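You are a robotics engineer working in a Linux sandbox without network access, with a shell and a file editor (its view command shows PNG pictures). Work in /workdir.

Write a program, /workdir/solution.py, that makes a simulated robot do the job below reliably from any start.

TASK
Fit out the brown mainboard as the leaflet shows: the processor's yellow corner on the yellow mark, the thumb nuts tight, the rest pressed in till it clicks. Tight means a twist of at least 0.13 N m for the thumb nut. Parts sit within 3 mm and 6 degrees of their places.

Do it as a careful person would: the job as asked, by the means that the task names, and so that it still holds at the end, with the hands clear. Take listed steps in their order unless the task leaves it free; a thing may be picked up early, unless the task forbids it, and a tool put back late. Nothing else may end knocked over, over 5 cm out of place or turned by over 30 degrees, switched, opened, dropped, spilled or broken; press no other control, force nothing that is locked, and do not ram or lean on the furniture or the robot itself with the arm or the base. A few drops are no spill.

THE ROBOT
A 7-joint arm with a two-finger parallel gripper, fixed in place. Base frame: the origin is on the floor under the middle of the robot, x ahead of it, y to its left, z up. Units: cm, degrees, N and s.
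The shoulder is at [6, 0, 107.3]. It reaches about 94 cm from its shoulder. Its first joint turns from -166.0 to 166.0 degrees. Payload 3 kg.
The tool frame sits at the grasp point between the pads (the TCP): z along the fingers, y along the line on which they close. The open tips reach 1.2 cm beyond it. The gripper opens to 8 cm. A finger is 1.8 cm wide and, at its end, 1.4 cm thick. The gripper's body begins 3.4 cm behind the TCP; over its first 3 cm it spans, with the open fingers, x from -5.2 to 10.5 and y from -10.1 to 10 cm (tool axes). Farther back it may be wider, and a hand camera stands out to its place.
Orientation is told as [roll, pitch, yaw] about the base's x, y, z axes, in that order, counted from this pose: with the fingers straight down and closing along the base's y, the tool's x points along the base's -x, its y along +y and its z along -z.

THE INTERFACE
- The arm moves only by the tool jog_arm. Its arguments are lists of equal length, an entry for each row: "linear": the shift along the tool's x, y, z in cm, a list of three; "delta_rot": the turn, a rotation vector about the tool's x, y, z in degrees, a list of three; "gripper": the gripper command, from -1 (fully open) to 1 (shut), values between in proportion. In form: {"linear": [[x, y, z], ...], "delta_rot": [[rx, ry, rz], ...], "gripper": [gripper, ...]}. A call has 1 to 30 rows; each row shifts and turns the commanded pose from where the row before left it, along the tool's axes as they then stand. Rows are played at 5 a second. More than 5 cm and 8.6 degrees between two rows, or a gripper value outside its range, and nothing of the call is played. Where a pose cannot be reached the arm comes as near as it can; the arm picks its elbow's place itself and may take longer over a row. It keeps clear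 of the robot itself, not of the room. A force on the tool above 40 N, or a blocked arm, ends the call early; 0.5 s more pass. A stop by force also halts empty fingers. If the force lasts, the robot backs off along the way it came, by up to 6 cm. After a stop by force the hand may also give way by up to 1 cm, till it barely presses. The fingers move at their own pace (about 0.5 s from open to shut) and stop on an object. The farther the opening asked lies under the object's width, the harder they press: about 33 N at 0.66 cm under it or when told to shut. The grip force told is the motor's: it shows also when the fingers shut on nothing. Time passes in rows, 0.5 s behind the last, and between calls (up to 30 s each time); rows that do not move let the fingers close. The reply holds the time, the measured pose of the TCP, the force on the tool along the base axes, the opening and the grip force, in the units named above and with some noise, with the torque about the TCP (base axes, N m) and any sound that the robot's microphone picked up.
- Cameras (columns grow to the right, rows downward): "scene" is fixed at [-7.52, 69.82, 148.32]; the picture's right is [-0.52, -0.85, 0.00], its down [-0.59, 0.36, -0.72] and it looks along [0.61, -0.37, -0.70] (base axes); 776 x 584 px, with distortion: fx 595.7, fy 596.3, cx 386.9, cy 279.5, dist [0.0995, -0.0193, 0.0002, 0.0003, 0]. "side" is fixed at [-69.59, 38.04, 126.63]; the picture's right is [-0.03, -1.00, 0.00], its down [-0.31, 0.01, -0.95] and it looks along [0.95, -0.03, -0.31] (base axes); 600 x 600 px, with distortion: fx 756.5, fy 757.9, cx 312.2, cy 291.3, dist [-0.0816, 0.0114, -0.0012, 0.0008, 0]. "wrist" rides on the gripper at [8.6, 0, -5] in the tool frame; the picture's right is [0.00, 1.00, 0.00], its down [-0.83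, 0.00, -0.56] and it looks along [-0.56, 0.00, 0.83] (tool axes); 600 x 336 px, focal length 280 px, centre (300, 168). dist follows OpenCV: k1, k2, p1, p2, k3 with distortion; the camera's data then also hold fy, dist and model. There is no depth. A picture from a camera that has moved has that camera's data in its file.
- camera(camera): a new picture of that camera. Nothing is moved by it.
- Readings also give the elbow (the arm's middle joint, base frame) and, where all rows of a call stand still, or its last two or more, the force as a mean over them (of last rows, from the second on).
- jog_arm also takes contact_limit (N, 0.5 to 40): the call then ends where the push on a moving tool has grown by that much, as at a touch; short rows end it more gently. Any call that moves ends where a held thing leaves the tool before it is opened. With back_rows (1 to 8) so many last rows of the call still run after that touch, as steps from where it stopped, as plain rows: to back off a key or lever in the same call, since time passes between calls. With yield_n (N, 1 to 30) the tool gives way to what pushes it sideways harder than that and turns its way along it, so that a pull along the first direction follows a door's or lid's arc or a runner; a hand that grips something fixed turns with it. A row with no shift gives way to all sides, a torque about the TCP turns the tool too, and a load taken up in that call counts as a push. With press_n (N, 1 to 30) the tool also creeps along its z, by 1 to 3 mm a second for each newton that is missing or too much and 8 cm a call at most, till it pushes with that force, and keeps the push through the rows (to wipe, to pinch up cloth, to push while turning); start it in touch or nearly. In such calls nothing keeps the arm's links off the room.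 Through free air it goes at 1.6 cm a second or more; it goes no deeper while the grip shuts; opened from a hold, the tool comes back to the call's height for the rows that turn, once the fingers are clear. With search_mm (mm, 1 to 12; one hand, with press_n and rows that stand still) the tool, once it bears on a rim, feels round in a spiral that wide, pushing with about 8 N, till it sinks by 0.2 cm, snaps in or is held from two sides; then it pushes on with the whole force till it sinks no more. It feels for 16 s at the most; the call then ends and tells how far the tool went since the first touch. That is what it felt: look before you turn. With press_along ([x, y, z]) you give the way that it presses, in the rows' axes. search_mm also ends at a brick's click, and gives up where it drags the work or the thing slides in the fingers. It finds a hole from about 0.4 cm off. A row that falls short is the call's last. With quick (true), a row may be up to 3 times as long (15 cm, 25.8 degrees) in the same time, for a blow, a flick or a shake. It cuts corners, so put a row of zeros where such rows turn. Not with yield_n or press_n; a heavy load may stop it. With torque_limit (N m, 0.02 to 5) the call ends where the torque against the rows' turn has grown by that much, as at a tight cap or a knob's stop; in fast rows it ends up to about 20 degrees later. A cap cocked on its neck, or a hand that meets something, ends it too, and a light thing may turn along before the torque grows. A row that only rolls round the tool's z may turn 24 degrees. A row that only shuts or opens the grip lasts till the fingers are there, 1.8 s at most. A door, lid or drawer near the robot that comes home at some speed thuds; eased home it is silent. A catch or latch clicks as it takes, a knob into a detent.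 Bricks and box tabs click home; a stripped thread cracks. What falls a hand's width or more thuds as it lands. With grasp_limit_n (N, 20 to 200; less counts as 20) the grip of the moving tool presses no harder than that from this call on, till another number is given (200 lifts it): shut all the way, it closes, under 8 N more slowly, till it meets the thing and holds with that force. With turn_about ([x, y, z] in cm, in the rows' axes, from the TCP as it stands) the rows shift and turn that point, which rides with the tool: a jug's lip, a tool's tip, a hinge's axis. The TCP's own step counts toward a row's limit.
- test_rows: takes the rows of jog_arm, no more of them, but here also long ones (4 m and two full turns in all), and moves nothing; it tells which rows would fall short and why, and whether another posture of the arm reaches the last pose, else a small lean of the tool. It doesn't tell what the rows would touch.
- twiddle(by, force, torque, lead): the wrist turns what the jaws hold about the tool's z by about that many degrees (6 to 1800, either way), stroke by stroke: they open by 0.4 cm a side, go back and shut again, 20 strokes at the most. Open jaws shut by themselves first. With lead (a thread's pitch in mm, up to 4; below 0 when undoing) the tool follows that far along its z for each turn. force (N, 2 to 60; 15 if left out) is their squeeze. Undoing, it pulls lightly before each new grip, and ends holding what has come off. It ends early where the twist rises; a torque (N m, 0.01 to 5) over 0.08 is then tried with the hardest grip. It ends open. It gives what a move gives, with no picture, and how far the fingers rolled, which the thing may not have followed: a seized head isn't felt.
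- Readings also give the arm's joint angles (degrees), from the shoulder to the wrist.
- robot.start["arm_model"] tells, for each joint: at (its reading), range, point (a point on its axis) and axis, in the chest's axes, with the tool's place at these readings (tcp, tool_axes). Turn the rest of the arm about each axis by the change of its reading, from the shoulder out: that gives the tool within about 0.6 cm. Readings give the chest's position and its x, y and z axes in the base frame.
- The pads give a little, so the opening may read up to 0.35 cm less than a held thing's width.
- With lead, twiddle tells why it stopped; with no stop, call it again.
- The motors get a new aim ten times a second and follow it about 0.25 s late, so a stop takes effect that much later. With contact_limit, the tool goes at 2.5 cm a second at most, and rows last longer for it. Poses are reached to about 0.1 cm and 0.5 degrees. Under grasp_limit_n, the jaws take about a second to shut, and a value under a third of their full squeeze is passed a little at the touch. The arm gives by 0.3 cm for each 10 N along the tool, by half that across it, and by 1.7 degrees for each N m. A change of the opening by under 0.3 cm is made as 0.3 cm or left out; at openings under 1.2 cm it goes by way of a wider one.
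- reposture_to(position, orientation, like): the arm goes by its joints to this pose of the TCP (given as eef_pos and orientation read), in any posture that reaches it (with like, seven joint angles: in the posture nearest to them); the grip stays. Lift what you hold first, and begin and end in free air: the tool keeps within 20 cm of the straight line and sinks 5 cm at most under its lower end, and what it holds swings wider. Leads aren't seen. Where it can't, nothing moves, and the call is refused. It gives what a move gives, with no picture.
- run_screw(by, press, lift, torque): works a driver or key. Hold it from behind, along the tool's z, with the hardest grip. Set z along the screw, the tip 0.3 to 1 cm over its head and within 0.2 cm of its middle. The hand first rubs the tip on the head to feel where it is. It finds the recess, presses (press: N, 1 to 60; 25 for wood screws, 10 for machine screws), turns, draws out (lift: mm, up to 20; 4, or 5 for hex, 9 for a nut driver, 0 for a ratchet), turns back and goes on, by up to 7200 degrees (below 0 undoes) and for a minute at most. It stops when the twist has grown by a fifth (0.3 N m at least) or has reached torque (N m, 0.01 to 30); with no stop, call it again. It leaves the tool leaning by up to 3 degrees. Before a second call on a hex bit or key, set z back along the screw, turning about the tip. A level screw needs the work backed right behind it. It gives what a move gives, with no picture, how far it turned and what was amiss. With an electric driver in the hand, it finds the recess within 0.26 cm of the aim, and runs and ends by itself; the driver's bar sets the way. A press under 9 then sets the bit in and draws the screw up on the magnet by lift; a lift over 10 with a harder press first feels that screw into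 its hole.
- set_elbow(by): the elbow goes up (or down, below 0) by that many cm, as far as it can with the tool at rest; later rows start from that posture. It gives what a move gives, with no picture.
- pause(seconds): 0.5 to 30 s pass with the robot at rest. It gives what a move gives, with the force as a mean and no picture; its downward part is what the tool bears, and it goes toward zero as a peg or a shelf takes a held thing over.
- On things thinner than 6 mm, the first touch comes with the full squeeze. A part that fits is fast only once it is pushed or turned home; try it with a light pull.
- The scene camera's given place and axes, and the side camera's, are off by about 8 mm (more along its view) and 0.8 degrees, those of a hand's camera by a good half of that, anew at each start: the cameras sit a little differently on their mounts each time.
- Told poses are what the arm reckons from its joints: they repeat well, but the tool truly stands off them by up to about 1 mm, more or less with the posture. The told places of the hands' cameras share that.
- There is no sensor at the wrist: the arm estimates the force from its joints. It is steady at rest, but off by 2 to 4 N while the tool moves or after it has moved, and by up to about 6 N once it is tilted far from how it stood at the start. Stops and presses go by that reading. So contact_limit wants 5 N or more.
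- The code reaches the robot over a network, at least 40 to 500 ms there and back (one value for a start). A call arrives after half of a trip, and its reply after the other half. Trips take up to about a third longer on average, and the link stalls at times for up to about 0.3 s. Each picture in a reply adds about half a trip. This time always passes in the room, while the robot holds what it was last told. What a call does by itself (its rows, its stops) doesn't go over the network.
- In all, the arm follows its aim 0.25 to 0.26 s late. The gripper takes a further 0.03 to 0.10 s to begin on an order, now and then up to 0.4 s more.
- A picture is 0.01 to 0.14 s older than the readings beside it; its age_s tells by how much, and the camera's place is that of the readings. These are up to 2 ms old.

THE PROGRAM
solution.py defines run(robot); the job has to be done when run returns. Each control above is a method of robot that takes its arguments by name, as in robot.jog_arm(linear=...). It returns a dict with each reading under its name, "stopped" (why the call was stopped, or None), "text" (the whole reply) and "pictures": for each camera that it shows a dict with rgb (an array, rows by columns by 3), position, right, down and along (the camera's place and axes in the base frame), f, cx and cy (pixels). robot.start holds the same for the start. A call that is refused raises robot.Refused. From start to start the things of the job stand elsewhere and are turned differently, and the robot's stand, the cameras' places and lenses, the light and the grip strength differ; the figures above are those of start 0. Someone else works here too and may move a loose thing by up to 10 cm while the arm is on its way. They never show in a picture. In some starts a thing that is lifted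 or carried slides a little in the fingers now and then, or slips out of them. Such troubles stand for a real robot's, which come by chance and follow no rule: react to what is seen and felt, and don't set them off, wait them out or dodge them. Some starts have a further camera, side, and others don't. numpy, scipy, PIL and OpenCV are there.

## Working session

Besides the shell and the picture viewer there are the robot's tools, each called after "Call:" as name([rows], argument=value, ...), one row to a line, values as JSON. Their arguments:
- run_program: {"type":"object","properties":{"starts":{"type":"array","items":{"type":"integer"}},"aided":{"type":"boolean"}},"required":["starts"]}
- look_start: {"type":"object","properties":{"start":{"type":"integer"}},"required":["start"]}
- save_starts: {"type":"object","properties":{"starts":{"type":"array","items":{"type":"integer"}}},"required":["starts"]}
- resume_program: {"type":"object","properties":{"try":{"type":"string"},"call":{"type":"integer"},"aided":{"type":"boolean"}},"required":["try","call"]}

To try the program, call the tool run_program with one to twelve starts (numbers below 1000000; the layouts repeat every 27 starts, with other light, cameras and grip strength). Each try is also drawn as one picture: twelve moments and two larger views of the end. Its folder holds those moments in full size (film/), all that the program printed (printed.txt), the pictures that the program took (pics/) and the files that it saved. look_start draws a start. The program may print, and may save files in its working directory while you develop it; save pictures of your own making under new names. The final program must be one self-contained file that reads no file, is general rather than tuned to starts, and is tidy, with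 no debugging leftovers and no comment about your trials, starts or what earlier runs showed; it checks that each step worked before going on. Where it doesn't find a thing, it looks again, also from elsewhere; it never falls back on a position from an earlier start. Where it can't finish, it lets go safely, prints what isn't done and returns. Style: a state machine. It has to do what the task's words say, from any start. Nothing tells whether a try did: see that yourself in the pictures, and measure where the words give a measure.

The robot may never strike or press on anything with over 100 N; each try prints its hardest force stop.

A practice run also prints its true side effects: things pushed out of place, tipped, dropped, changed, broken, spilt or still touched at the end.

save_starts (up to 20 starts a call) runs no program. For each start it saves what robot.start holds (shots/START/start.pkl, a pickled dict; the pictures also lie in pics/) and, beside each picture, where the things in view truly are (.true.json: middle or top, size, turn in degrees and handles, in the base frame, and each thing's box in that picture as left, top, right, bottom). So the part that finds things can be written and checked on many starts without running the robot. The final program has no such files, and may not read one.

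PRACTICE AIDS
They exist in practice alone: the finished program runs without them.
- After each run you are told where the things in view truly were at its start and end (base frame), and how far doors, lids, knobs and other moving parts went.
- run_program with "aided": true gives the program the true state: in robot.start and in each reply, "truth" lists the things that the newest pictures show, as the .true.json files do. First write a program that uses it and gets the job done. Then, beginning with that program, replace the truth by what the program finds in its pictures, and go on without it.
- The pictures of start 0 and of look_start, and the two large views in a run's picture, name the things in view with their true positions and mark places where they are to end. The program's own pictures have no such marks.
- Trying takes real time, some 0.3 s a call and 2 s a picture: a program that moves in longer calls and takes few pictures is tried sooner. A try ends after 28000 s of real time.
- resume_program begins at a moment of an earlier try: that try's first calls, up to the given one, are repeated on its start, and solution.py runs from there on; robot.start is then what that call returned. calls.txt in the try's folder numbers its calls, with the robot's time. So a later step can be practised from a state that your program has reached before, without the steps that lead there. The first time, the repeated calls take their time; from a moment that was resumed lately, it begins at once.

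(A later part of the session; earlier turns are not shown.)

```bash
cd /workdir && cat src/d_things.py && cat x5.py mk.py src/z_dev.py
```

```text
# ---------------------------------------------------------------------------------------------
# The board, what stands around it, and the parts
# ---------------------------------------------------------------------------------------------

MAT, TABLE = -1.6, -3.0                 # heights of the mat and of the table under it
MAT_SPAN = (-41.0, 41.0, -15.5, 16.5)
CORNERS = list(itertools.product((-1, 1), repeat=2))
STUDS = [(5 + 3.9 * a, 2.2 + 3.9 * b) for a, b in CORNERS]


def about(axis, angle):
    return pose(axes=turn(axis * angle))


def slot(x, y, yaw, length, width, wall, end, colour="white"):
    """A slot on the board: its walls, its two ends and its dark groove."""
    a, b = length / 2, width / 2
    solids = [block(0.25 - a, a - 0.25, -b, b, 0, wall, colour), block(-a, 0.25 - a, -b, b, 0, end, colour),
              block(a - 0.25, a, -b, b, 0, end, colour)]
    return [s.at(pose([x, y, 0], turn(Z * yaw))) for s in solids]


BOARD_SOLIDS = [
    block(-12.2, 12.2, -11.3, 11.3, -0.16, 0, "brown"), block(-13.1, 13.1, -12.3, 12.3, MAT, -0.71, "slate"),
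    block(2.71, 7.29, -0.48, 4.88, 0, 0.24, "slate"), block(3.33, 6.67, 0.18, 4.22, 0.24, 0.26, "gold"),
    prism([(1.88, -1.25), (2.88, -1.25), (1.88, -0.25)], 0, 0.01, "gold"),
    *slot(4.2, -5.8, 0, 14.2, 0.78, 0.53, 0.85), *slot(4.2, -8.3, 0, 14.2, 0.78, 0.53, 0.85),
    *slot(-5.5, 4.8, 90, 8.9, 0.8, 0.87, 0.87), *slot(-10.8, 7.7, 90, 3.1, 0.8, 0.87, 0.87),
    *slot(-4.4, -7.8, 0, 2.9, 0.98, 0.75, 0.87, "black"), block(2.4, 7.6, -10.85, -9.95, 0, 1.14, "black"),
    *(rod(11.71 * a, 10.81 * b, 0.31, 0, 0.15, "metal") for a, b in CORNERS),
    *(rod(x, y, 0.45, 0, 1.0, "black") for x, y in STUDS), *(rod(x, y, 0.25, 1.0, 2.03, "metal") for x, y in STUDS),
    block(-0.4, 1.2, 9.3, 11.3, 0, 1.43, "metal"), block(1.8, 3.8, 9.3, 11.3, 0, 2.73, "metal"),
    block(4.5, 6.7, 9.3, 11.3, 0, 1.92, "metal"), block(7.6, 9.2, 9.3, 11.3, 0, 2.93, "metal"),
    block(1.9, 8.5, 7.9, 8.6, 0, 1.0, "slate", "vague"),
]


def bounds_of(solids):
    """The boxes around solids."""
    corners = [np.r_[solid.lower, solid.upper] for solid in solids]
    return Boxes.of([np.c_[c.min(0), c.max(0)].ravel() for c in corners])


def guides(x, y, half_x, half_y, length, height):
    """The corner pieces that guide a part to its place."""
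    return [(x + a * (half_x - length), x + a * (half_x + 0.25), y + b * (half_y - length), y + b * (half_y + 0.25),
             0, height) for a, b in CORNERS]


GROUND = Boxes.of([(-90, 90, -17.5, 70, -8, TABLE), (*MAT_SPAN, TABLE, MAT)])
SHEET = Boxes.of([(*MAT_SPAN, MAT - 0.4, MAT - 0.1)])    # the mat as it hides what lies beside it
HOLDERS = Boxes.of([
    (-20.25, -18.75, -2.0, 7.0, MAT, -0.6), (-20.9, -20.25, -1.0, 6.3, MAT, -0.2),              # graphics card
    (-26.25, -24.75, 0.95, 4.15, MAT, -0.6), (-26.95, -26.05, 4.9, 5.7, MAT, -0.5),             # network card
    (-24.45, -21.55, -10.5, -9.5, MAT, -0.65), (16.6, 19.4, -11.2, -7.8, MAT, -0.85),           # cell, processor
    *((21.8, 36.2, y - 0.35, y + 0.35, MAT, -0.9) for y in (9.3, 13.3)),                        # memory
    *((x - 0.7, x + 0.7, y - 0.65, y + 0.65, MAT, 0.55) for x in (23.05, 34.95) for y in (9.3, 13.3)),
    *((x - 0.25, x + 0.25, -9.75, -9.25, MAT, -0.5) for x in (25, 29, 33, 37)),                 # pegs for the nuts
])
SCENERY = (Boxes.of([(44.0, 74, -15, 4.2, TABLE, -1.4), (17, 27, 21, 34, TABLE, 1.2)])              # tray, mouse
           + Boxes.of([(-27.5, 15.8, 0, 8, 0, 34)]).at(pose([0, 18.2, TABLE], turn(X * -27))))          # leaflet
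FURNITURE = HOLDERS + SCENERY + Boxes.of([(-60, 60, 40, 70, TABLE, 40)])    # with all at the back of the table
FIXED = GROUND + FURNITURE
BOARD = Shape(BOARD_SOLIDS, spacing=0.3)
BOARD_BOXES = bounds_of([solid for solid in BOARD_SOLIDS if not 0 < solid.upper[0, 2] < 0.3]) + Boxes.of([
    *guides(-8.8, -7.2, 1.9, 1.9, 0.8, 0.3), *guides(11.0, 2.2, 0.7, 2.3, 0.4, 0.3),
    *guides(-2.4, 3.0, 1.1, 4.0, 0.5, 0.35), *guides(5.0, 2.2, 1.9, 2.25, 0.75, 0.55)])


def ground_height(points):
    """The height of the board, the mat or the table at places."""
    x, y = points[..., 0], points[..., 1]
    on_mat = (MAT_SPAN[0] < x) & (x < MAT_SPAN[1]) & (MAT_SPAN[2] < y) & (y < MAT_SPAN[3])
    return np.where((np.abs(x) < 12.2) & (np.abs(y) < 11.3), 0.0, np.where(on_mat, MAT, TABLE))


@dataclass
class Hold:
    """A piece of a part that the pads can take between them."""
    axis: int                           # the one across it
    span: tuple
    cost: float = 0.0
    share: float = 0.17                 # of a full bearing, the least that the pads must have
    radius: float = np.inf              # of a round face


@dataclass(eq=False)
class Kind:
    """A kind of part. Its frame is in its middle, and turned like the board's when it is fitted."""
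    name: str
    solids: list
    keys: tuple                         # the colours that it is picked out by
    holds: list
    seats: list                         # where its middle belongs
    entry: float                        # how far above its seat it first meets its guides
    holders: list = field(default_factory=list)
    rests: tuple = ()                   # the directions of its sides that it stands firmly on
    turns: tuple = (Z, 1)               # an axis, and in how many turns about it the part is the same
    two_faced: bool = False             # it is the same upside down
    push: tuple = (0, 0, 0)             # where it is pressed home
    body: Boxes = None                  # what it fills, if not the boxes around its solids

    def __post_init__(self):
        self.shape = Shape(self.solids)
        self.body = self.body or bounds_of(self.solids)
        axis, count = self.turns
        self.twins = pose(axes=turn(axis * np.arange(count)[:, None] * 360 / count))
        if self.two_faced:
            self.twins = np.concatenate([self.twins, self.twins @ about(X, 180)])
        self.outline = self.shape.corners[ConvexHull(self.shape.corners).vertices]
        self.radius = np.linalg.norm(self.outline, axis=1).max()
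        self.alike = pose(axes=[r for r in CUBE if cdist(self.outline @ r, self.outline).min(1).max() < 0.2])
        main = bounds_of([solid for solid in self.solids if solid.colour == self.keys[0]]).poses[0]
        self.flips = main @ about(np.eye(3), 180) @ inverse(main)       # half turns that leave its main piece in place

    def resting(self, place, axes, level):
        """The pose with these axes in which the part's lowest point is on that level."""
        return pose([*place[:2], level - (self.shape.corners @ axes[2]).min()], axes)

    def clearance(self, poses):
        """For each pose, how high the part's lowest point is above the ground."""
        points = self.outline @ np.swapaxes(poses[..., :3, :3], -1, -2) + poses[..., None, :3, 3]
        return (points[..., 2] - ground_height(points)).min(-1)

    def nearest(self, place, like):
        """Of the poses in which the part looks the same, the one nearest to another."""
        twins = place @ self.twins
        return twins[np.argmax(np.sum(twins[:, :3, :3] * like[:3, :3], (1, 2)))]


PROCESSOR = Kind(
    "processor",
    [block(-1.88, 1.88, -2.26, 2.26, -0.2, -0.1, "green"), block(-1.64, 1.64, -1.95, 1.95, -0.1, 0.2, "metal"),
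     prism([(-1.62, -1.95), (-0.34, -1.95), (-1.62, -0.7)], 0.2, 0.21, "gold")],
    ("green", "gold"), [Hold(0, (-1.88, 1.88, -1.2, 1.2, -0.25, 0.2)), Hold(1, (-0.9, 0.9, -2.26, 2.26, -0.25, 0.2), 0.2)],
    [(5.0, 2.2, 0.46)], 0.35, holders=[(18.0, -9.5, -0.6)], rests=(-Z,), push=(0, 0, 0.2))
SQUARE_SINK = Kind(
    "square heat sink", [block(-1.89, 1.89, -1.9, 1.9, -0.71, 0.75, "teal", "finned")],
    ("teal",), [Hold(0, (-1.9, 1.9, -1.9, 1.9, -0.75, 0.75)), Hold(1, (-1.9, 1.9, -1.9, 1.9, -0.75, 0.75), 0.3)],
    [(-8.8, -7.2, 0.75)], 0.35, rests=(-Z, X, Y), turns=(Z, 2), push=(0, 0, 0.75))
NARROW_SINK = Kind(
    "narrow heat sink", [block(-0.69, 0.69, -2.3, 2.3, -0.96, 1.0, "teal", "finned")],
    ("teal",), [Hold(0, (-0.7, 0.7, -2.3, 2.3, -1.0, 1.0)), Hold(1, (-0.7, 0.7, -2.3, 2.3, -1.0, 1.0), 0.5)],
    [(11.0, 2.2, 1.0)], 0.35, rests=(-Z, X), turns=(Z, 2), push=(0, 0, 1.0))
CELL = Kind(
    "coin cell", [rod(0, 0, 1.0, -0.155, 0.155, "metal").at(about(X, 90))],
    ("metal",), [Hold(1, (-1.0, 1.0, -0.16, 0.16, -1.0, 1.0), radius=0.97), Hold(0, (-1.0, 1.0, -0.16, 0.16, -0.15, 0.15), 1.5, 0.3)],
    [(-4.4, -7.8, 1.05)], 0.9, holders=[(-23.0, -10.0, -0.6)], turns=(Y, 8), push=(0, 0, 1.0),
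    body=Boxes.of([(-1.0, 1.0, -0.16, 0.16, -0.45, 0.45), (-0.45, 0.45, -0.16, 0.16, -1.0, 1.0)]))
DRIVE = Kind(
    "blue drive",
    [block(-1.09, 1.09, -4.0, 4.0, -0.58, -0.42, "black"), block(-1.08, 1.08, -3.97, 3.25, -0.42, 0.56, "blue"),
     block(-1.0, 1.0, 3.3, 4.0, -0.42, -0.41, "gold")],
    ("blue",), [Hold(0, (-1.1, 1.1, -3.9, 3.2, -0.55, 0.56)), Hold(2, (-1.1, 1.1, -3.9, 3.2, -0.58, 0.56), 0.5),
                Hold(1, (-1.1, 1.1, -3.97, 3.25, -0.42, 0.56), 0.3)],
    [(-2.4, 3.0, 0.6)], 0.35, rests=(-Z, X, -X, -Y), push=(0, 0, 0.56))
COOLER = Kind(
    "finned cooler",
    [block(-2.8, 2.8, -2.9, 2.9, -1.1, 1.0, "metal", "finned"), block(-1.9, 1.9, -1.9, 1.9, -1.6, -1.1, "metal", "vague"),
     *(rod(3.9 * a, 3.9 * b, 0.72, -1.22, -1.03, "metal") for a, b in CORNERS),
     *(rod(3.9 * a, 3.9 * b, 0.28, -1.03, -1.02, "slate") for a, b in CORNERS),
     *(block(3.0, 5.0, -0.5, 0.5, -1.22, -1.04, "metal").at(about(Z, 45 + 90 * k)) for k in range(4)),
     *(rod(2.4 * a, 2.4 * b, 0.14, 1.0, 1.5, "black") for a, b in CORNERS)],
    ("metal",), [Hold(0, (-2.8, 2.8, -2.2, 2.2, -0.9, 1.0)), Hold(1, (-2.2, 2.2, -2.9, 2.9, -0.9, 1.0), 0.3)],
    [(5.0, 2.2, 2.26)], 1.35, rests=(-Z,), turns=(Z, 2), push=(0, 0, 1.0),
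    body=Boxes.of([(-2.8, 2.8, -2.9, 2.9, -1.6, 1.0),
                   *((2.6 * a, 4.6 * a, 2.6 * b, 4.6 * b, -1.25, -1.0) for a, b in CORNERS),
                   *((2.25 * a, 2.55 * a, 2.25 * b, 2.55 * b, 1.0, 1.6) for a, b in CORNERS)]))
NUT = Kind(
    "thumb nut", [rod(0, 0, 0.885, 0.62, 1.85, "gold"), rod(0, 0, 0.465, -1.9, 0.62, "gold")],
    ("gold",), [Hold(0, (-0.87, 0.87, -0.3, 0.3, 0.65, 1.85), 0, 0.6), Hold(0, (-0.46, 0.46, -0.3, 0.3, -1.9, 0.5), 2, 0.7)],
    [(x, y, 3.13) for x, y in STUDS], 1.1, rests=(-Z, Y), turns=(Z, 24), push=(0, 0, 1.9),
    body=Boxes.of([(-0.85, 0.85, -0.85, 0.85, 0.6, 1.9), (-0.45, 0.45, -0.45, 0.45, -1.9, 0.6)]))
FAN = Kind(
    "orange fan",
    [prism([(-2.7, -2.9), (2.7, -2.9), (2.9, -2.7), (2.9, 2.7), (2.7, 2.9), (-2.7, 2.9), (-2.9, 2.7), (-2.9, -2.7)],
           -0.7, 0.7, "black"), rod(0, 0, 2.4, -0.71, 0.71, "orange", "vague")],
    ("orange",), [Hold(0, (-2.9, 2.9, -2.0, 2.0, -0.7, 0.7))],
    [(5.0, 2.2, 3.96)], 0.65, rests=(-Z, X), turns=(Z, 4), two_faced=True, push=(0, 0, 0.7))
MEMORY = Kind(
    "memory stick",
    [block(-6.5, 6.5, -0.29, 0.29, -0.83, 1.8, "red"), block(-6.65, 6.65, -0.07, 0.07, -1.25, -0.83, "black"),
     block(-6.65, 6.65, -0.07, 0.07, -1.8, -1.25, "gold"), block(-0.5, 5.5, -0.3, -0.29, -0.3, 1.3, "white")],
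    ("red",), [Hold(1, (-6.5, 6.5, -0.3, 0.3, -0.8, 1.8))],
    [(4.2, -5.8, 1.85), (4.2, -8.3, 1.85)], 0.9, holders=[(29.0, 9.3, 0.2), (29.0, 13.3, 0.2)], push=(0, 0, 1.8))
GRAPHICS = Kind(
    "graphics card",
    [block(0.69, 0.85, -7.35, 7.23, -2.38, 3.0, "navy"), block(-0.79, 0.69, -6.12, 6.0, -2.02, 2.72, "white"),
     block(-0.85, 0.85, 7.23, 7.35, -2.38, 3.4, "metal"), block(0.69, 0.85, -2.55, 5.75, -3.4, -2.38, "gold"),
     rod(-0.37, -0.55, 2.08, -0.85, -0.79, "slate").at(about(Y, 90))],
    ("navy", "gold"),
    [Hold(0, (-0.8, 0.85, -5.9, 5.8, -1.9, 2.7)), Hold(2, (-0.7, 0.6, -5.9, 5.8, -2.02, 2.72), 0.5),
     Hold(2, (0.5, 0.85, -7.3, -2.6, -2.38, 3.0), 1.2), Hold(2, (0.5, 0.85, -2.5, 5.7, -3.4, 3.0), 1.2)],
    [(-6.27, 3.2, 3.45)], 0.9, holders=[(-20.27, 0.9, 1.8)], rests=(Y, X, -X), push=(0.3, 1.6, 3.0))
NETWORK = Kind(
    "network card",
    [block(0.59, 0.75, -2.97, 2.83, -1.7, 2.42, "green"), block(-0.21, 0.59, -2.06, 0.33, -0.37, 2.01, "black"),
     block(-0.65, 0.59, 0.85, 2.83, -0.58, 1.02, "metal"), block(-0.74, 0.75, 2.83, 2.95, -1.7, 2.82, "metal"),
     block(0.59, 0.75, -0.97, 1.24, -2.78, -1.7, "gold")],
    ("green",),
    [Hold(0, (-0.21, 0.75, -2.06, 0.33, -0.37, 2.01)), Hold(1, (-0.21, 0.59, -2.06, 2.95, -0.37, 2.01), 0.3),
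     Hold(1, (0.4, 0.75, -2.97, 2.95, -1.7, 2.42), 1.2),
     Hold(2, (-0.21, 0.59, -2.06, 0.33, -0.37, 2.01), 0.5), Hold(2, (-0.65, 0.59, 0.85, 2.83, -0.58, 1.02), 0.5),
     Hold(2, (0.4, 0.75, -0.9, 1.2, -2.78, 2.42), 1.2)],
    [(-11.47, 7.57, 2.85)], 0.9, holders=[(-26.17, 2.4, 1.2)], rests=(X, Y), push=(0.67, 0.13, 2.42))

STEPS = [[PROCESSOR], [SQUARE_SINK, NARROW_SINK], [CELL, DRIVE], [COOLER], [NUT], [FAN], [MEMORY],
         [GRAPHICS, NETWORK]]           # the leaflet's order
KINDS = [kind for step in STEPS for kind in step]


@dataclass(eq=False)
class Part:
    kind: Kind
    pose: np.ndarray = None             # None while it isn't known where it is
    flat: bool = True                   # it rests squarely on the ground or in a holder
    views: list = field(default_factory=list)   # those that it was last found in
    examined: bool = False              # they were taken from near by
    seat: tuple = None                  # the seat that it has been put on
    done: bool = False
    moved_aside: bool = False
    setbacks: int = 0
    failed: list = field(default_factory=list)  # poses of the tool that haven't worked with it

    @property
    def boxes(self):
        return self.kind.body.at(self.pose)


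def boxes_of(parts, start=Boxes.of([])):
    return sum((part.boxes for part in parts if part.pose is not None), start)

def run(robot):
    DEV['robot']=Spy(robot); DEV['job']=j=Job(DEV['robot']); arm=j.arm
    R=RESUME; K={k.name:k for st in STEPS for k in st}; A=lambda x:None if x is None else np.array(x)
    arm.frame,arm.mount,arm.gains,j.board=A(R['frame']),A(R['mount']),A(R['gains']),A(R['board'])
    j.parts=[Part(K[n],A(p),flat=f,seat=s,done=d,moved_aside=m) for n,p,f,s,d,m in R['parts']]
    p=j.part=next(p for p in j.parts if p.kind is GRAPHICS)
    j.move=m=j.plan(j.others)
    j.approach(); j.take(); t0=arm.tool
    def show(tag): print(tag,fmt(pose((arm.tool-t0)[:3,3],arm.tool[:3,:3]@t0[:3,:3].T)),arm.force.round(),arm.reply['wrist_torque'],arm.width,round(arm.reply['clock']))
    for want in (15,20,24,27):
        for _ in range(12):
            if -arm.force[2]>want or (arm.tool-t0)[2,3]>2: break
            arm.shift(np.r_[SIDE_GIVE*arm.force[:2],0.12])
        show('pulled')
        for _ in range(2):
            arm.call('pause',seconds=30); show('  paused')
    arm.ease(); show('eased')
    j.let_go(m.start)
import sys,pickle,numpy as np
run,call,body=sys.argv[1],int(sys.argv[2]),sys.argv[3]
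S=[]
with open(f'runs/{run}/states.pkl','rb') as f:
    while True:
        try: S.append(pickle.load(f))
        except EOFError: break
s=[q for q in S if q['call']<=call][-1]
import glob
src=''.join(open(f).read() for f in sorted(glob.glob('src/[a-z]_*.py')))
L=lambda x: None if x is None else np.asarray(x).tolist()
R=dict(call=call,frame=L(s['frame']),mount=L(s['mount']),gains=L(s['gains']),board=L(s['board']),opening=s['opening'],parts=[(n,L(p),bool(f),se,bool(d),bool(m)) for n,p,f,se,d,m in s['parts']])
open('solution.py','w').write(src+f"\nRESUME={R!r}\nFRAME=RESUME['frame']\n"+(open(body).read() if body!='-' else ''))
print('state of call',s['call'])


# ---- development only ----
import pickle, time, traceback
np.set_printoptions(suppress=True, precision=2, linewidth=200)
DEV = dict(n=0, robot=None, t0=time.time(), job=None)
def fmt(a):
    if isinstance(a, Fit): return f"[sup {a.support:.2f} n {a.count} at {a.pose[:3,3]}]"
    if isinstance(a, Sighting): return f"[sup {a.support:.2f} col {a.colour:.2f} m {a.merit:.2f} {'flat' if a.flat else 'FREE'} {'' if a.sure else 'UNSURE'} at {a.pose[:3,3].round(1)} up {a.pose[2,:3].round(1)}]"
    if isinstance(a, Move):
        if not np.isfinite(a.cost): return 'NONE'
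        f=lambda t:f"lean {angle_between(t[:3,2],-Z):.0f} yaw {(split_axes(t[:3,:3])[1]-90+180)%360-180:.0f}"
        return f"cost {a.cost:.1f} skew {a.skew} w {a.width:.1f} at {a.grasp[:3,3]} {f(a.tool)} -> {a.role} {a.end[:3,3].round(1)} {f(a.end@a.grasp)}"
    if isinstance(a, np.ndarray) and a.shape == (4, 4): return f"{a[:3,3]}r{rotvec(a[:3,:3]).round(1)}"
    if isinstance(a, float): return f"{a:.2f}"
    return str(a).replace('\n',' | ')
def overlay(shape,place,view,half=None,size=440,reach=2,blockers=None,gamma=.7):
    c=view.project(apply(place,shape.corners)); c=np.clip(c,-20,view.size+20); mid=(c.min(0)+c.max(0))/2
    half=half or max((c.max(0)-c.min(0))*[1,4/3])/2*1.15+25
    sc=size/(2*half); A=np.array([[sc,0,size/2-sc*mid[0]],[0,sc,size*3/8-sc*mid[1]]])
    im=cv2.warpAffine((255*np.clip(view.image/200,0,1)**gamma).astype(np.uint8)[:,:,::-1],A,(size,size*3//4),flags=cv2.INTER_CUBIC)
    k,px,n,off,sco=trace_edges(shape,place,view,reach,blockers)
    good=(sco*np.exp(-.5*(off/.5)**2)).sum(1)>.12
    for p,g in zip(px@A[:,:2].T+A[:,2],good): cv2.circle(im,(int(p[0]*16),int(p[1]*16)),18,(0,255,0) if g else (0,0,255),-1,cv2.LINE_AA,4)
    return im
def log(*a, view=None, shape=None):
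    a=list(a)
    if len(a)>2 and isinstance(a[1],(Fit,Sighting)) and isinstance(a[2],np.ndarray) and a[2].shape==(4,4):
        d=pose(a[1].pose[:3,3]-a[2][:3,3],a[1].pose[:3,:3]@a[2][:3,:3].T); a[2]='d '+fmt(d)
    r=DEV['robot']; tag=''
    if isinstance(view,list):
        view=[v for v in view if v.inside(v.project(a[1].pose[:3,3]))]; view=min(view,key=lambda v:np.linalg.norm(v.eye-a[1].pose[:3,3]),default=None)
        a.insert(2,DEV['job'].part.kind.name)
    if view is not None:
        DEV['n']+=1; tag=f"#{DEV['n']}"
        im=overlay(shape,a[1].pose,view); cv2.putText(im,f"{tag} {a[0]} {a[1].support:.2f}",(4,16),0,.55,(0,255,255),1,cv2.LINE_AA)
        cv2.imwrite(f"o{DEV['n']:03d}.jpg",im)
    if r is None: print(*map(fmt,a)); return
    with open('log.txt','a') as f: print(f"{r.calls} t{r.clock:.0f}",tag,*map(fmt,a),file=f)
    if a[0]=='==' and a[1] in('choose','give_up','finish'):
        j=DEV['job']
        with open('states.pkl','ab') as f: pickle.dump(dict(call=r.calls,frame=j.arm.frame,mount=j.arm.mount,gains=j.arm.gains,board=j.board,opening=j.arm.opening,
            parts=[(p.kind.name,p.pose,p.flat,p.seat,p.done,p.moved_aside) for p in j.parts]),f)
class Spy:
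    def __init__(s,r): s.r=r; s.start=r.start; s.Refused=r.Refused; s.calls=0; s.clock=0
    def __getattr__(s,name):
        def f(**k):
            try: o=getattr(s.r,name)(**k)
            except s.Refused as e: log('REFUSED',name,str(e)[:200]); raise
            s.calls+=1; s.clock=o.get('clock',s.clock)
            with open('replies.txt','a') as g: print(s.calls,name,{q:(v if q not in('linear','delta_rot','gripper') else len(v)) for q,v in k.items()},o['text'].replace('\n',' | ')[:1100],file=g)
            for line in o['text'].split('\n'):
                if line.startswith('heard') and line!='heard: snap' or line.startswith('stopped') and 'as much as was asked' not in line: log('!!',line[:160])
            if name=='camera' and k['camera']=='wrist':
                d=dict(o['pictures']['wrist']); d.pop('rgb'); o2=DEV['job'].arm.reply; d.update(call=s.calls,width=o2['grip_width'],eef=o2['eef_pos'],ori=o2['orientation'])
                with open('cams.pkl','ab') as g: pickle.dump(d,g)
            return o
        return f
def run(robot):
    DEV['robot']=Spy(robot); DEV['job']=job=Job(DEV['robot'])
    try:
        if 'RESUME' in globals():
            R=RESUME; K={k.name:k for st in STEPS for k in st}; a=job.arm; A=lambda x:None if x is None else np.array(x)
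            a.frame,a.mount,a.gains,job.board,a.opening=A(R['frame']),A(R['mount']),A(R['gains']),A(R['board']),R['opening']
            job.parts=[Part(K[n],A(p),flat=f,seat=s,done=d,moved_aside=m) for n,p,f,s,d,m in R['parts']]; DEV['robot'].calls=R['call']
            job.find_board=job.choose
        job.run()
    except Exception: print(traceback.format_exc())
    print('real',round(time.time()-DEV['t0']),'setbacks',[(p.kind.name,p.setbacks) for p in job.parts if p.setbacks])
```

```bash
cd /workdir && cat src/e_plan.py
```

```text
# ---------------------------------------------------------------------------------------------
# Planning: grasps, stops on the way, paths and viewpoints
# ---------------------------------------------------------------------------------------------

STEEPEST = 62.0                         # how far the fingers may lean from straight down
SKEWS = [[(0, 0)]] + [[(twist, roll), (-twist, -roll)] for twist, roll in     # how askew they may meet a part
                      ((5, 0), (9, 0), (14, 0), (0, 7), (19, 0), (0, 14), (26, 0), (0, 21))]
HOVER = 4.0                             # how far from a grasp, at least, the hand takes its last look
STOP_COST = 5.0                         # of setting a part down in between


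def openings(width, skew=(0, 0)):
    """The openings with which a part of that width is met and is let go."""
    return min(max(width + 1.0 + np.hypot(*skew) / 40, 1.6), FULL_OPENING), min(max(width + 0.6, 1.3), FULL_OPENING)


def askew(tools, twist, roll):
    """The tool twisted about the vertical or rolled about its x, in the pads' middle. Where they can't meet a part
    squarely they meet it so, and square it as they shut."""
    middles = tools @ pose(0.5 * Z)
    return pose(middles[..., :3, 3], turn(Z * twist) @ middles[..., :3, :3] @ turn(X * roll)) @ pose(-0.5 * Z)


@dataclass
class Grasps:
    """All ways to hold a kind of part."""
    tools: np.ndarray                   # the tool's poses in the part's frame
    widths: np.ndarray
    costs: np.ndarray
    contacts: np.ndarray                # the middle of where the pads bear
    groups: np.ndarray                  # the same number for grasps that differ only in place


@functools.lru_cache(maxsize=None)
def grasps_of(kind):
    rows = []
    depths = np.r_[0.3:2.0:0.12, 2.1:4.3:0.3]
    for hold in kind.holds:
        low, high = np.array(hold.span, float).reshape(3, 2).T
        middle, across, plane = (low + high) / 2, np.eye(3)[hold.axis], np.delete(np.eye(3), hold.axis, 0)
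        half = plane @ (high - low) / 2
        lines = [(np.arange(n) + 0.5) / n * 2 * h - h for h, n in zip(half, np.clip(half * 24, 9, 60).astype(int))]
        face = np.array(list(itertools.product(*lines)))
        area = 4 * np.prod(half) / len(face)
        face = face[np.linalg.norm(face, axis=1) < hold.radius] @ plane
        enough = np.prod(np.minimum(2 * half, 1.4))
        for angle in np.arange(0, 360 / (kind.turns[1] if across @ kind.turns[0] else 1), 7.5):
            along = turn(across * angle) @ plane[1]
            side = np.cross(across, along)
            offsets = np.linspace(-1, 1, 13) * (np.abs(face @ side).max() + 0.5)
            beside = np.abs(face @ side - offsets[:, None]) < 0.8
            tips = np.where(beside, face @ along, np.inf).min(1)[:, None] + depths
            bears = (beside[:, None] & (np.abs(face @ along - tips[..., None] + 0.9) < 0.8)).reshape(-1, len(face))
            places = (offsets[:, None, None] * side + (tips[..., None] - TIP) * along).reshape(-1, 3)
            share = np.minimum(bears.sum(1) * area / enough, 1)
            good = share > hold.share
            contacts = bears[good] @ face / bears[good].sum(1, keepdims=True)
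            costs = (hold.cost + 2.5 * (1 - share[good]) + 0.8 * np.abs((contacts - places[good]) @ side)
                     + 0.12 * np.linalg.norm((middle + contacts) @ plane.T, axis=1))
            for flip in (1, -1):
                rows.append((pose(middle + places[good], np.array([flip * side, flip * across, along]).T),
                             np.full(good.sum(), (high - low) @ across), costs, middle + contacts,
                             np.full(good.sum(), len(rows))))
    return Grasps(*(np.concatenate(column) for column in zip(*rows)))


def retreat(tools):
    """The way up and out of a grasp, which lies in the plane of the pads."""
    across = tools[..., :3, 1]
    return unit(Z - across * across[..., 2:])


def least_room(boxes, tools, obstacles, most):
    """For each pose of the tool, the room that boxes carried by it have."""
    return boxes.at(tools).room(obstacles, most).reshape(len(tools), -1).min(1)


def arm_cost(arm, tools, obstacles):
    """How awkward poses are for the arm; infinite where it can't reach them or has no room."""
    joints, reached, points = arm.solve(tools)
    links = np.stack([points[:, 5], (2 * points[:, 5] + points[:, 3]) / 3], 1).reshape(-1, 3)
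    room = Boxes(pose(links), np.full((len(links), 3), 6.0)).room(obstacles, 1.0).reshape(-1, 2).min(1)
    spare = np.minimum(joints - arm.kinematics.low, arm.kinematics.high - joints)
    cost = np.maximum(1 - spare / 20, 0) ** 2 @ [1, 1, 1, 3, 1, 1, 1] + 0.3 * ((joints[:, 6] + 45) / 120) ** 2
    cost += np.clip((22 - joints[:, 5]) / 12, 0, 3)     # a straight wrist may turn over
    return np.where(reached & (room > 0), cost, np.inf)


@dataclass
class Stance:
    """Poses that a part is taken from or may be put in, with what stands in the hand's way there."""
    role: str                           # "start", "seat" or "spot"
    poses: np.ndarray
    extra: np.ndarray                   # a cost for each pose
    obstacles: Boxes
    failed: list                        # poses of the tool that are better avoided
    skew: tuple = (0, 0)

    def lean_cost(self, kind, grasps, chosen):
        """For each grasp and pose: the cost of how the hand leans; infinite with the fingers in the ground."""
        ups, index = np.unique(np.c_[self.poses[:, 2].round(2), ground_height(self.poses[:, :3, 3])],
                               axis=0, return_inverse=True)
        tools = askew(grasps.tools[chosen], 0, self.skew[1])
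        side, across, along, height = np.einsum("pj,gjk->kgp", ups[:, :4], tools)
        lean = np.degrees(np.arccos(np.clip(-along, -1, 1)))
        tips = height + TIP * along - 0.9 * np.abs(side) - (grasps.widths[chosen, None] / 2 + 1.4) * np.abs(across)
        ground = np.minimum(ups[:, 4], ups[:, 3] + (kind.shape.corners @ ups[:, :3].T).min(0))
        cost = np.where((lean < STEEPEST) & (tips > ground + 0.05), (lean / 32) ** 2 + 4 * across ** 2, np.inf)
        if self.role == "seat":
            cost += 0.3 * np.linalg.norm((grasps.contacts[chosen] - kind.push)[:, :2], axis=1)[:, None]
        cost += np.abs(self.skew) @ [0.15, 0.4] * (1 + 1.5 * grasps.costs[chosen, None])
        return cost[:, index.ravel()] + self.extra

    def cost(self, arm, kind, grasps, chosen):
        """The whole cost for each grasp and pose, with the room for the hand and the arm's reach."""
        costs = self.lean_cost(kind, grasps, chosen)
        for width in np.unique(grasps.widths[chosen]):
            g, p = np.nonzero(np.isfinite(costs) & (grasps.widths[chosen] == width)[:, None])
            tools = askew(self.poses[p] @ grasps.tools[chosen[g]], *self.skew)
            fingers = finger_boxes(width, openings(width, self.skew)[self.role != "start"])
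            for boxes, least, ample, lifts in ((fingers, 0.05, 0.35, (0, 1.2)), (HAND_BOXES, 0.3, 1.3, (0, 3))):
                if len(g):
                    room = np.min([least_room(boxes, shifted(tools, lift * retreat(tools)), self.obstacles, ample)
                                   for lift in lifts], 0)
                    costs[g, p] += np.where(room < least, np.inf, 1.5 * (1 - room / ample) ** 2)
                    g, p, tools = (a[room >= least] for a in (g, p, tools))
            if len(g):
                costs[g, p] += arm_cost(arm, tools, self.obstacles)
            for failed in self.failed:
                unlike = np.linalg.norm((tools - failed)[:, :3] * [3, 3, 3, 0.7], axis=(1, 2))
                costs[g, p] += 2.5 * np.exp(-unlike ** 2)
        return costs


@dataclass
class Move:
    """One pick and place."""
    cost: float
    grasp: np.ndarray = None            # the tool in the part's frame
    width: float = 0.0
    start: np.ndarray = None
    end: np.ndarray = None
    role: str = ""
    skew: tuple = (0, 0)

    @property
    def tool(self):
        """Where the tool takes the part."""
        return askew(self.start @ self.grasp, *self.skew)


def costs_of(moves):
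    return np.array([move.cost for move in moves])


def link(arm, kind, first, second):
    """The cheapest moves from one stance to another: a list with one for each pose of either."""
    grasps = grasps_of(kind)
    every = np.arange(len(grasps.costs))
    plain = grasps.costs + sum(s.lean_cost(kind, grasps, every).min(1, initial=np.inf) for s in (first, second))
    order = every[np.isfinite(plain)]
    if first.role == "start":
        tools = askew((first.poses[:, None] @ grasps.tools[order]).reshape(-1, 4, 4), *first.skew)
        order = order[(arm.spare_reach(tools) > 0).reshape(len(first.poses), -1).any(0)]
    order = order[np.lexsort((plain[order], grasps.groups[order]))]
    rank = np.arange(len(order)) - np.searchsorted(grasps.groups[order], grasps.groups[order])
    order = order[np.argsort(plain[order] + 0.2 * np.sqrt(rank))]
    moves = [[Move(np.inf)] * len(s.poses) for s in (first, second)]
    few, many = sorted((first, second), key=lambda s: len(s.poses))
    best, work, size = np.inf, 0, int(np.clip(3000 / max(len(many.poses), 1), 20, 150))
    for chosen in np.split(order, range(size, len(order), size)):
        if not len(chosen) or best < plain[chosen].min() + 0.4 or work > 12000:
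            break
        clear = np.zeros(len(chosen), bool)
        for width in np.unique(grasps.widths[chosen]):
            same = grasps.widths[chosen] == width
            hand = finger_boxes(width + 0.1, openings(width)[0]) + HAND_BOXES.grown(0.25)
            clear[same] = least_room(hand, grasps.tools[chosen[same]], kind.body, 0.1) > 0.01
        chosen = chosen[clear]
        near = few.cost(arm, kind, grasps, chosen)
        work += near.size / 5
        chosen, near = chosen[np.isfinite(near).any(1)], near[np.isfinite(near).any(1)]
        if not len(chosen):
            continue
        far = many.cost(arm, kind, grasps, chosen)
        work += far.size
        tables = (near, far) if few is first else (far, near)
        for side, table in enumerate(tables):
            totals = table + (grasps.costs[chosen] + tables[1 - side].min(1))[:, None]
            for p, g in enumerate(totals.argmin(0)):
                if totals[g, p] < moves[side][p].cost:
                    a, b = (p, tables[1][g].argmin()) if side == 0 else (tables[0][g].argmin(), p)
                    moves[side][p] = Move(totals[g, p], grasps.tools[chosen[g]], grasps.widths[chosen[g]],
                                          first.poses[a], second.poses[b], second.role, first.skew)
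                    best = min(best, totals[g, p])
    return moves


@dataclass
class Planner:
    """Plans the moves of one part among the others."""
    arm: Arm
    part: Part
    others: list
    board: np.ndarray                   # the board's pose
    aside: bool = False                 # the part is only to be put out of the way

    def __post_init__(self):
        self.kind = self.part.kind
        self.standing = boxes_of(self.others, FURNITURE + BOARD_BOXES.at(self.board))
        self.obstacles = self.standing + GROUND

    def stance_at(self, role, places):
        """The stance of those given places that no loose part lies over."""
        free = []
        for place in places:
            over = [other for other in self.others if other.pose is not None and other.seat is None
                    and (role == "seat" or other.pose[2, 3] > place[2, 3])]
            rising = shifted(np.array([place] * 3), np.outer([0.3, 1.5, 3], Z))
            if least_room(self.kind.body, rising, boxes_of(over), 1).min() > -0.08:
                free.append(place)
        poses = (np.reshape(free, (-1, 1, 4, 4)) @ self.kind.twins).reshape(-1, 4, 4)
        turned = 3 - np.sum(poses[:, :3, :3] * self.part.pose[:3, :3], (1, 2))
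        return Stance(role, poses, 0.1 * turned * (self.kind is COOLER), self.obstacles, self.part.failed)

    def spots(self, rest):
        """The stance of free spots on the mat, or on the table beside it, where the part can stand on that side."""
        kind = self.kind
        axes = turn(swing(rest, -Z))
        spots = np.array([(x, y) for x in np.r_[-53:-16:2.0, 17:38:2.0] for y in np.arange(-13, 12, 2.0)])
        poses = np.array([[kind.resting(spot, turn(Z * yaw) @ axes, level) for yaw in range(0, 360, 30)]
                          for spot, level in zip(spots, ground_height(spots))])
        corners = np.einsum("syij,cj->syci", poses[..., :2, :3], kind.body.corners()) + poses[..., None, :2, 3]
        level = np.all((ground_height(corners) == ground_height(spots)[:, None, None]) & (corners[..., 1] > MAT_SPAN[2]), 2)
        room = least_room(kind.body, poses.reshape(-1, 4, 4), self.standing, 4).reshape(level.shape)
        away = np.linalg.norm(spots - self.part.pose[:2, 3], axis=1)
        cost = (0.15 * np.abs(away - 14) if self.aside else 0.03 * away) + 0.8 * (ground_height(spots) < MAT)
        cost = np.where(level & (room > 1.0), cost[:, None] + 0.25 * (4 - room), np.inf)
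        score, kept = np.minimum(cost, 5).mean(1) - 0.6 * (spots[:, 1] < -12), []
        while len(kept) < 8 and score.min() < 4.3:
            kept.append(np.argmin(score))
            score[np.linalg.norm(spots - spots[kept[-1]], axis=1) < 6] = np.inf
        good = np.isfinite(cost[kept])
        poses = poses[kept][good]
        height = poses[:, 2, 3] - ground_height(poses[:, :3, 3])
        return Stance("spot", poses, cost[kept][good] + 2 * height * self.aside, self.obstacles, self.part.failed)

    def put_down(self, grasp, width):
        """The best pose to put the part down in, held as it is: where it came from, or a free spot."""
        held = Grasps(grasp[None], np.array([width]), np.zeros(1), np.zeros((1, 3)), np.zeros(1))
        back = Stance("spot", self.part.pose[None], np.array([0.0 if self.part.flat else 6.0]), self.obstacles, [])
        stances = [back] + [stance for stance in map(self.spots, self.kind.rests) if len(stance.poses)]
        costs = np.concatenate([stance.cost(self.arm, self.kind, held, np.arange(1))[0] for stance in stances])
        return np.concatenate([stance.poses for stance in stances])[costs.argmin()]

    def next_move(self, seats):
        """The part's next move towards one of the seats, by way of up to two stops. Its cost is that of the whole way."""
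        arm, kind = self.arm, self.kind
        start = self.stance_at("start", [self.part.pose])
        last = dataclasses.replace(self, others=[]) if self.aside else self
        goal = last.stance_at("seat", [self.board @ pose(seat) for seat in seats])

        @functools.cache
        def stops():
            """The stances for stops, each with the cost of the way on from its poses."""
            found = [self.spots(rest) for rest in kind.rests]
            return [(stop, costs_of(link(arm, kind, stop, goal)[0])) for stop in found if len(stop.poses)]

        @functools.cache
        def longer_way(k):
            """The cost of the way on from the poses of a stop, by one more stop."""
            first = stops()[k][0]
            ways = [costs_of(link(arm, kind, first, second)[0]) + STOP_COST + onward.min()
                    for second, onward in stops() if second is not first and np.isfinite(onward).any()]
            return np.min(ways + [stops()[k][1]], 0)

        best = Move(np.inf)
        for skews in SKEWS if len(start.poses) and len(goal.poses) else ():
            for start.skew in skews:
                if not self.aside:
                    best = min(link(arm, kind, start, goal)[0] + [best], key=lambda move: move.cost)
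                for k, (stop, onward) in enumerate(stops() if best.cost > STOP_COST + 4.5 else ()):
                    moves = link(arm, kind, start, stop)[1]
                    costs = costs_of(moves) + STOP_COST
                    if np.isfinite(costs).any() and not np.isfinite(costs + onward).any():
                        onward = longer_way(k)
                    costs += 0.3 * np.minimum(onward, 50) if self.aside else onward
                    if costs.min() < best.cost:
                        best = dataclasses.replace(moves[costs.argmin()], cost=costs.min())
            if best.cost < (6.0 if best.role == "seat" else np.inf):
                break
        return best


def way_out(arm, tool, part, obstacles):
    """The shift that takes the open hand clear of a part: back along the fingers if there is room, else up."""
    lengths = np.arange(0.5, 12.1, 0.5)
    hand = HAND_BOXES + finger_boxes(arm.opening)
    around = obstacles + part
    enough = min(least_room(hand, tool[None], around, 1)[0], 0.25) - 0.1
    for way in (-tool[:3, 2], unit(retreat(tool) - tool[:3, 2]), retreat(tool)):
        tools = shifted(np.array([tool] * len(lengths)), np.outer(lengths, way))
        clear = (least_room(finger_boxes(0, arm.opening), tools, part, 1) > 0.9) & (lengths >= HOVER)
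        count = np.argmax(clear) + 1 if clear.any() else len(lengths)
        if least_room(hand, tools[:count], around, 1).min() > enough and arm.solve(tools[count - 1])[1][0]:
            break
    return way * lengths[count - 1]


def route(arm, end, obstacles, load=None):
    """Poses that take the hand, and the boxes that it carries, over the obstacles to a pose; or None."""
    start = arm.tool
    boxes = HAND_BOXES + finger_boxes(min(arm.width, arm.opening) if load is None else arm.width, arm.opening)
    boxes = boxes if load is None else boxes + load
    needed = np.clip(least_room(boxes, np.array([start, end]), obstacles, 1).min() - 0.1, 0.3, 0.9)
    lowest = min(start[2, 3], end[2, 3])
    for detour in (0.0, 12.0, 24.0):
        for height in lowest + np.array([0, 1.5, 3, 5, 7.5, 10, 14, 19]):
            points = [shifted(t, Z * max(height - t[2, 3], 0)) for t in (start, end)]
            if detour:
                middle = arm.line(*points, 1.0, 2.0)
                middle = middle[len(middle) // 2]
                inward = (arm.shoulder - middle[:3, 3]) * [1, 1, 0]
                points.insert(1, shifted(middle, unit(inward) * detour * np.sign(np.linalg.norm(inward) - 50)))
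            over = np.array([p for a, b in zip(points, points[1:]) for p in arm.line(a, b, 1.5, 4.0)])
            from_ends = np.min([np.linalg.norm(over[:, :2, 3] - t[:2, 3], axis=1) for t in (start, end)], 0)
            wanted = np.minimum((needed if height == lowest else 1.0) + 0.15 * from_ends, 1.8)
            if np.any(least_room(boxes, over, obstacles, 2) < wanted):
                continue
            points = [start] + points + [end]
            path = [p for a, b in zip(points, points[1:]) if max(gap(a, b)) > 1e-6 for p in arm.line(a, b) + [b]]
            if not path or np.isfinite(arm_cost(arm, np.array(path[len(path) // 6:]), obstacles)).all():
                return path + [end]
    return None


def upright_over(arm, point, opening, obstacles):
    """The pose of the tool, fingers down and the TCP at a point, that has the most room; None if none has any."""
    tools = pose(point, np.array([tool_axes(yaw) for yaw in range(0, 360, 15)]))
    room = least_room(HAND_BOXES + finger_boxes(opening), tools, obstacles, 1)
    costs = np.where(room > 0.05, arm_cost(arm, tools, obstacles) - room, np.inf)
    return tools[costs.argmin()] if np.isfinite(costs.min()) else None


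def viewpoint(arm, target, distance, obstacles, yaw=None, tilt=0.0, others=()):
    """A pose of the tool, as near as may be to the wished one, from which the camera sees the target
    from another side than the other views do. None if there is none."""
    present = split_axes(arm.tool[:3, :3])[1] - 90
    wishes = np.array(list(itertools.product(np.arange(-180, 180, 22.5), (0, 12, 24, -12, -24, -36), (0, 2.5, 5, 9))))
    cost = np.abs(wishes) @ [1 / (150 if yaw is None else 45), 1 / 15, 1 / 3]
    wishes += [present if yaw is None else yaw, tilt, distance]
    axes = np.array([tool_axes(*wish[:2]) for wish in wishes]) @ CAMERA_MOUNT[:3, :3]
    eyes = target - axes[:, :, 2] * wishes[:, 2:]
    tools = pose(eyes, axes) @ inverse(CAMERA_MOUNT)
    for view in others:
        cost += np.maximum(55 - angle_between(eyes - target, view.eye - target), 0) / 12
    cost += 4 * (obstacles.cast(target + 0.8 * Z, eyes - target) < 1)
    for chosen in np.array_split(np.argsort(cost), 8):
        room = least_room(HAND_BOXES + finger_boxes(arm.opening), tools[chosen], obstacles, 1.5)
        total = cost[chosen] + np.where(room > 1.4, arm_cost(arm, tools[chosen], obstacles), np.inf)
        if np.isfinite(total).any():
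            return tools[chosen[total.argmin()]]
    return None
```

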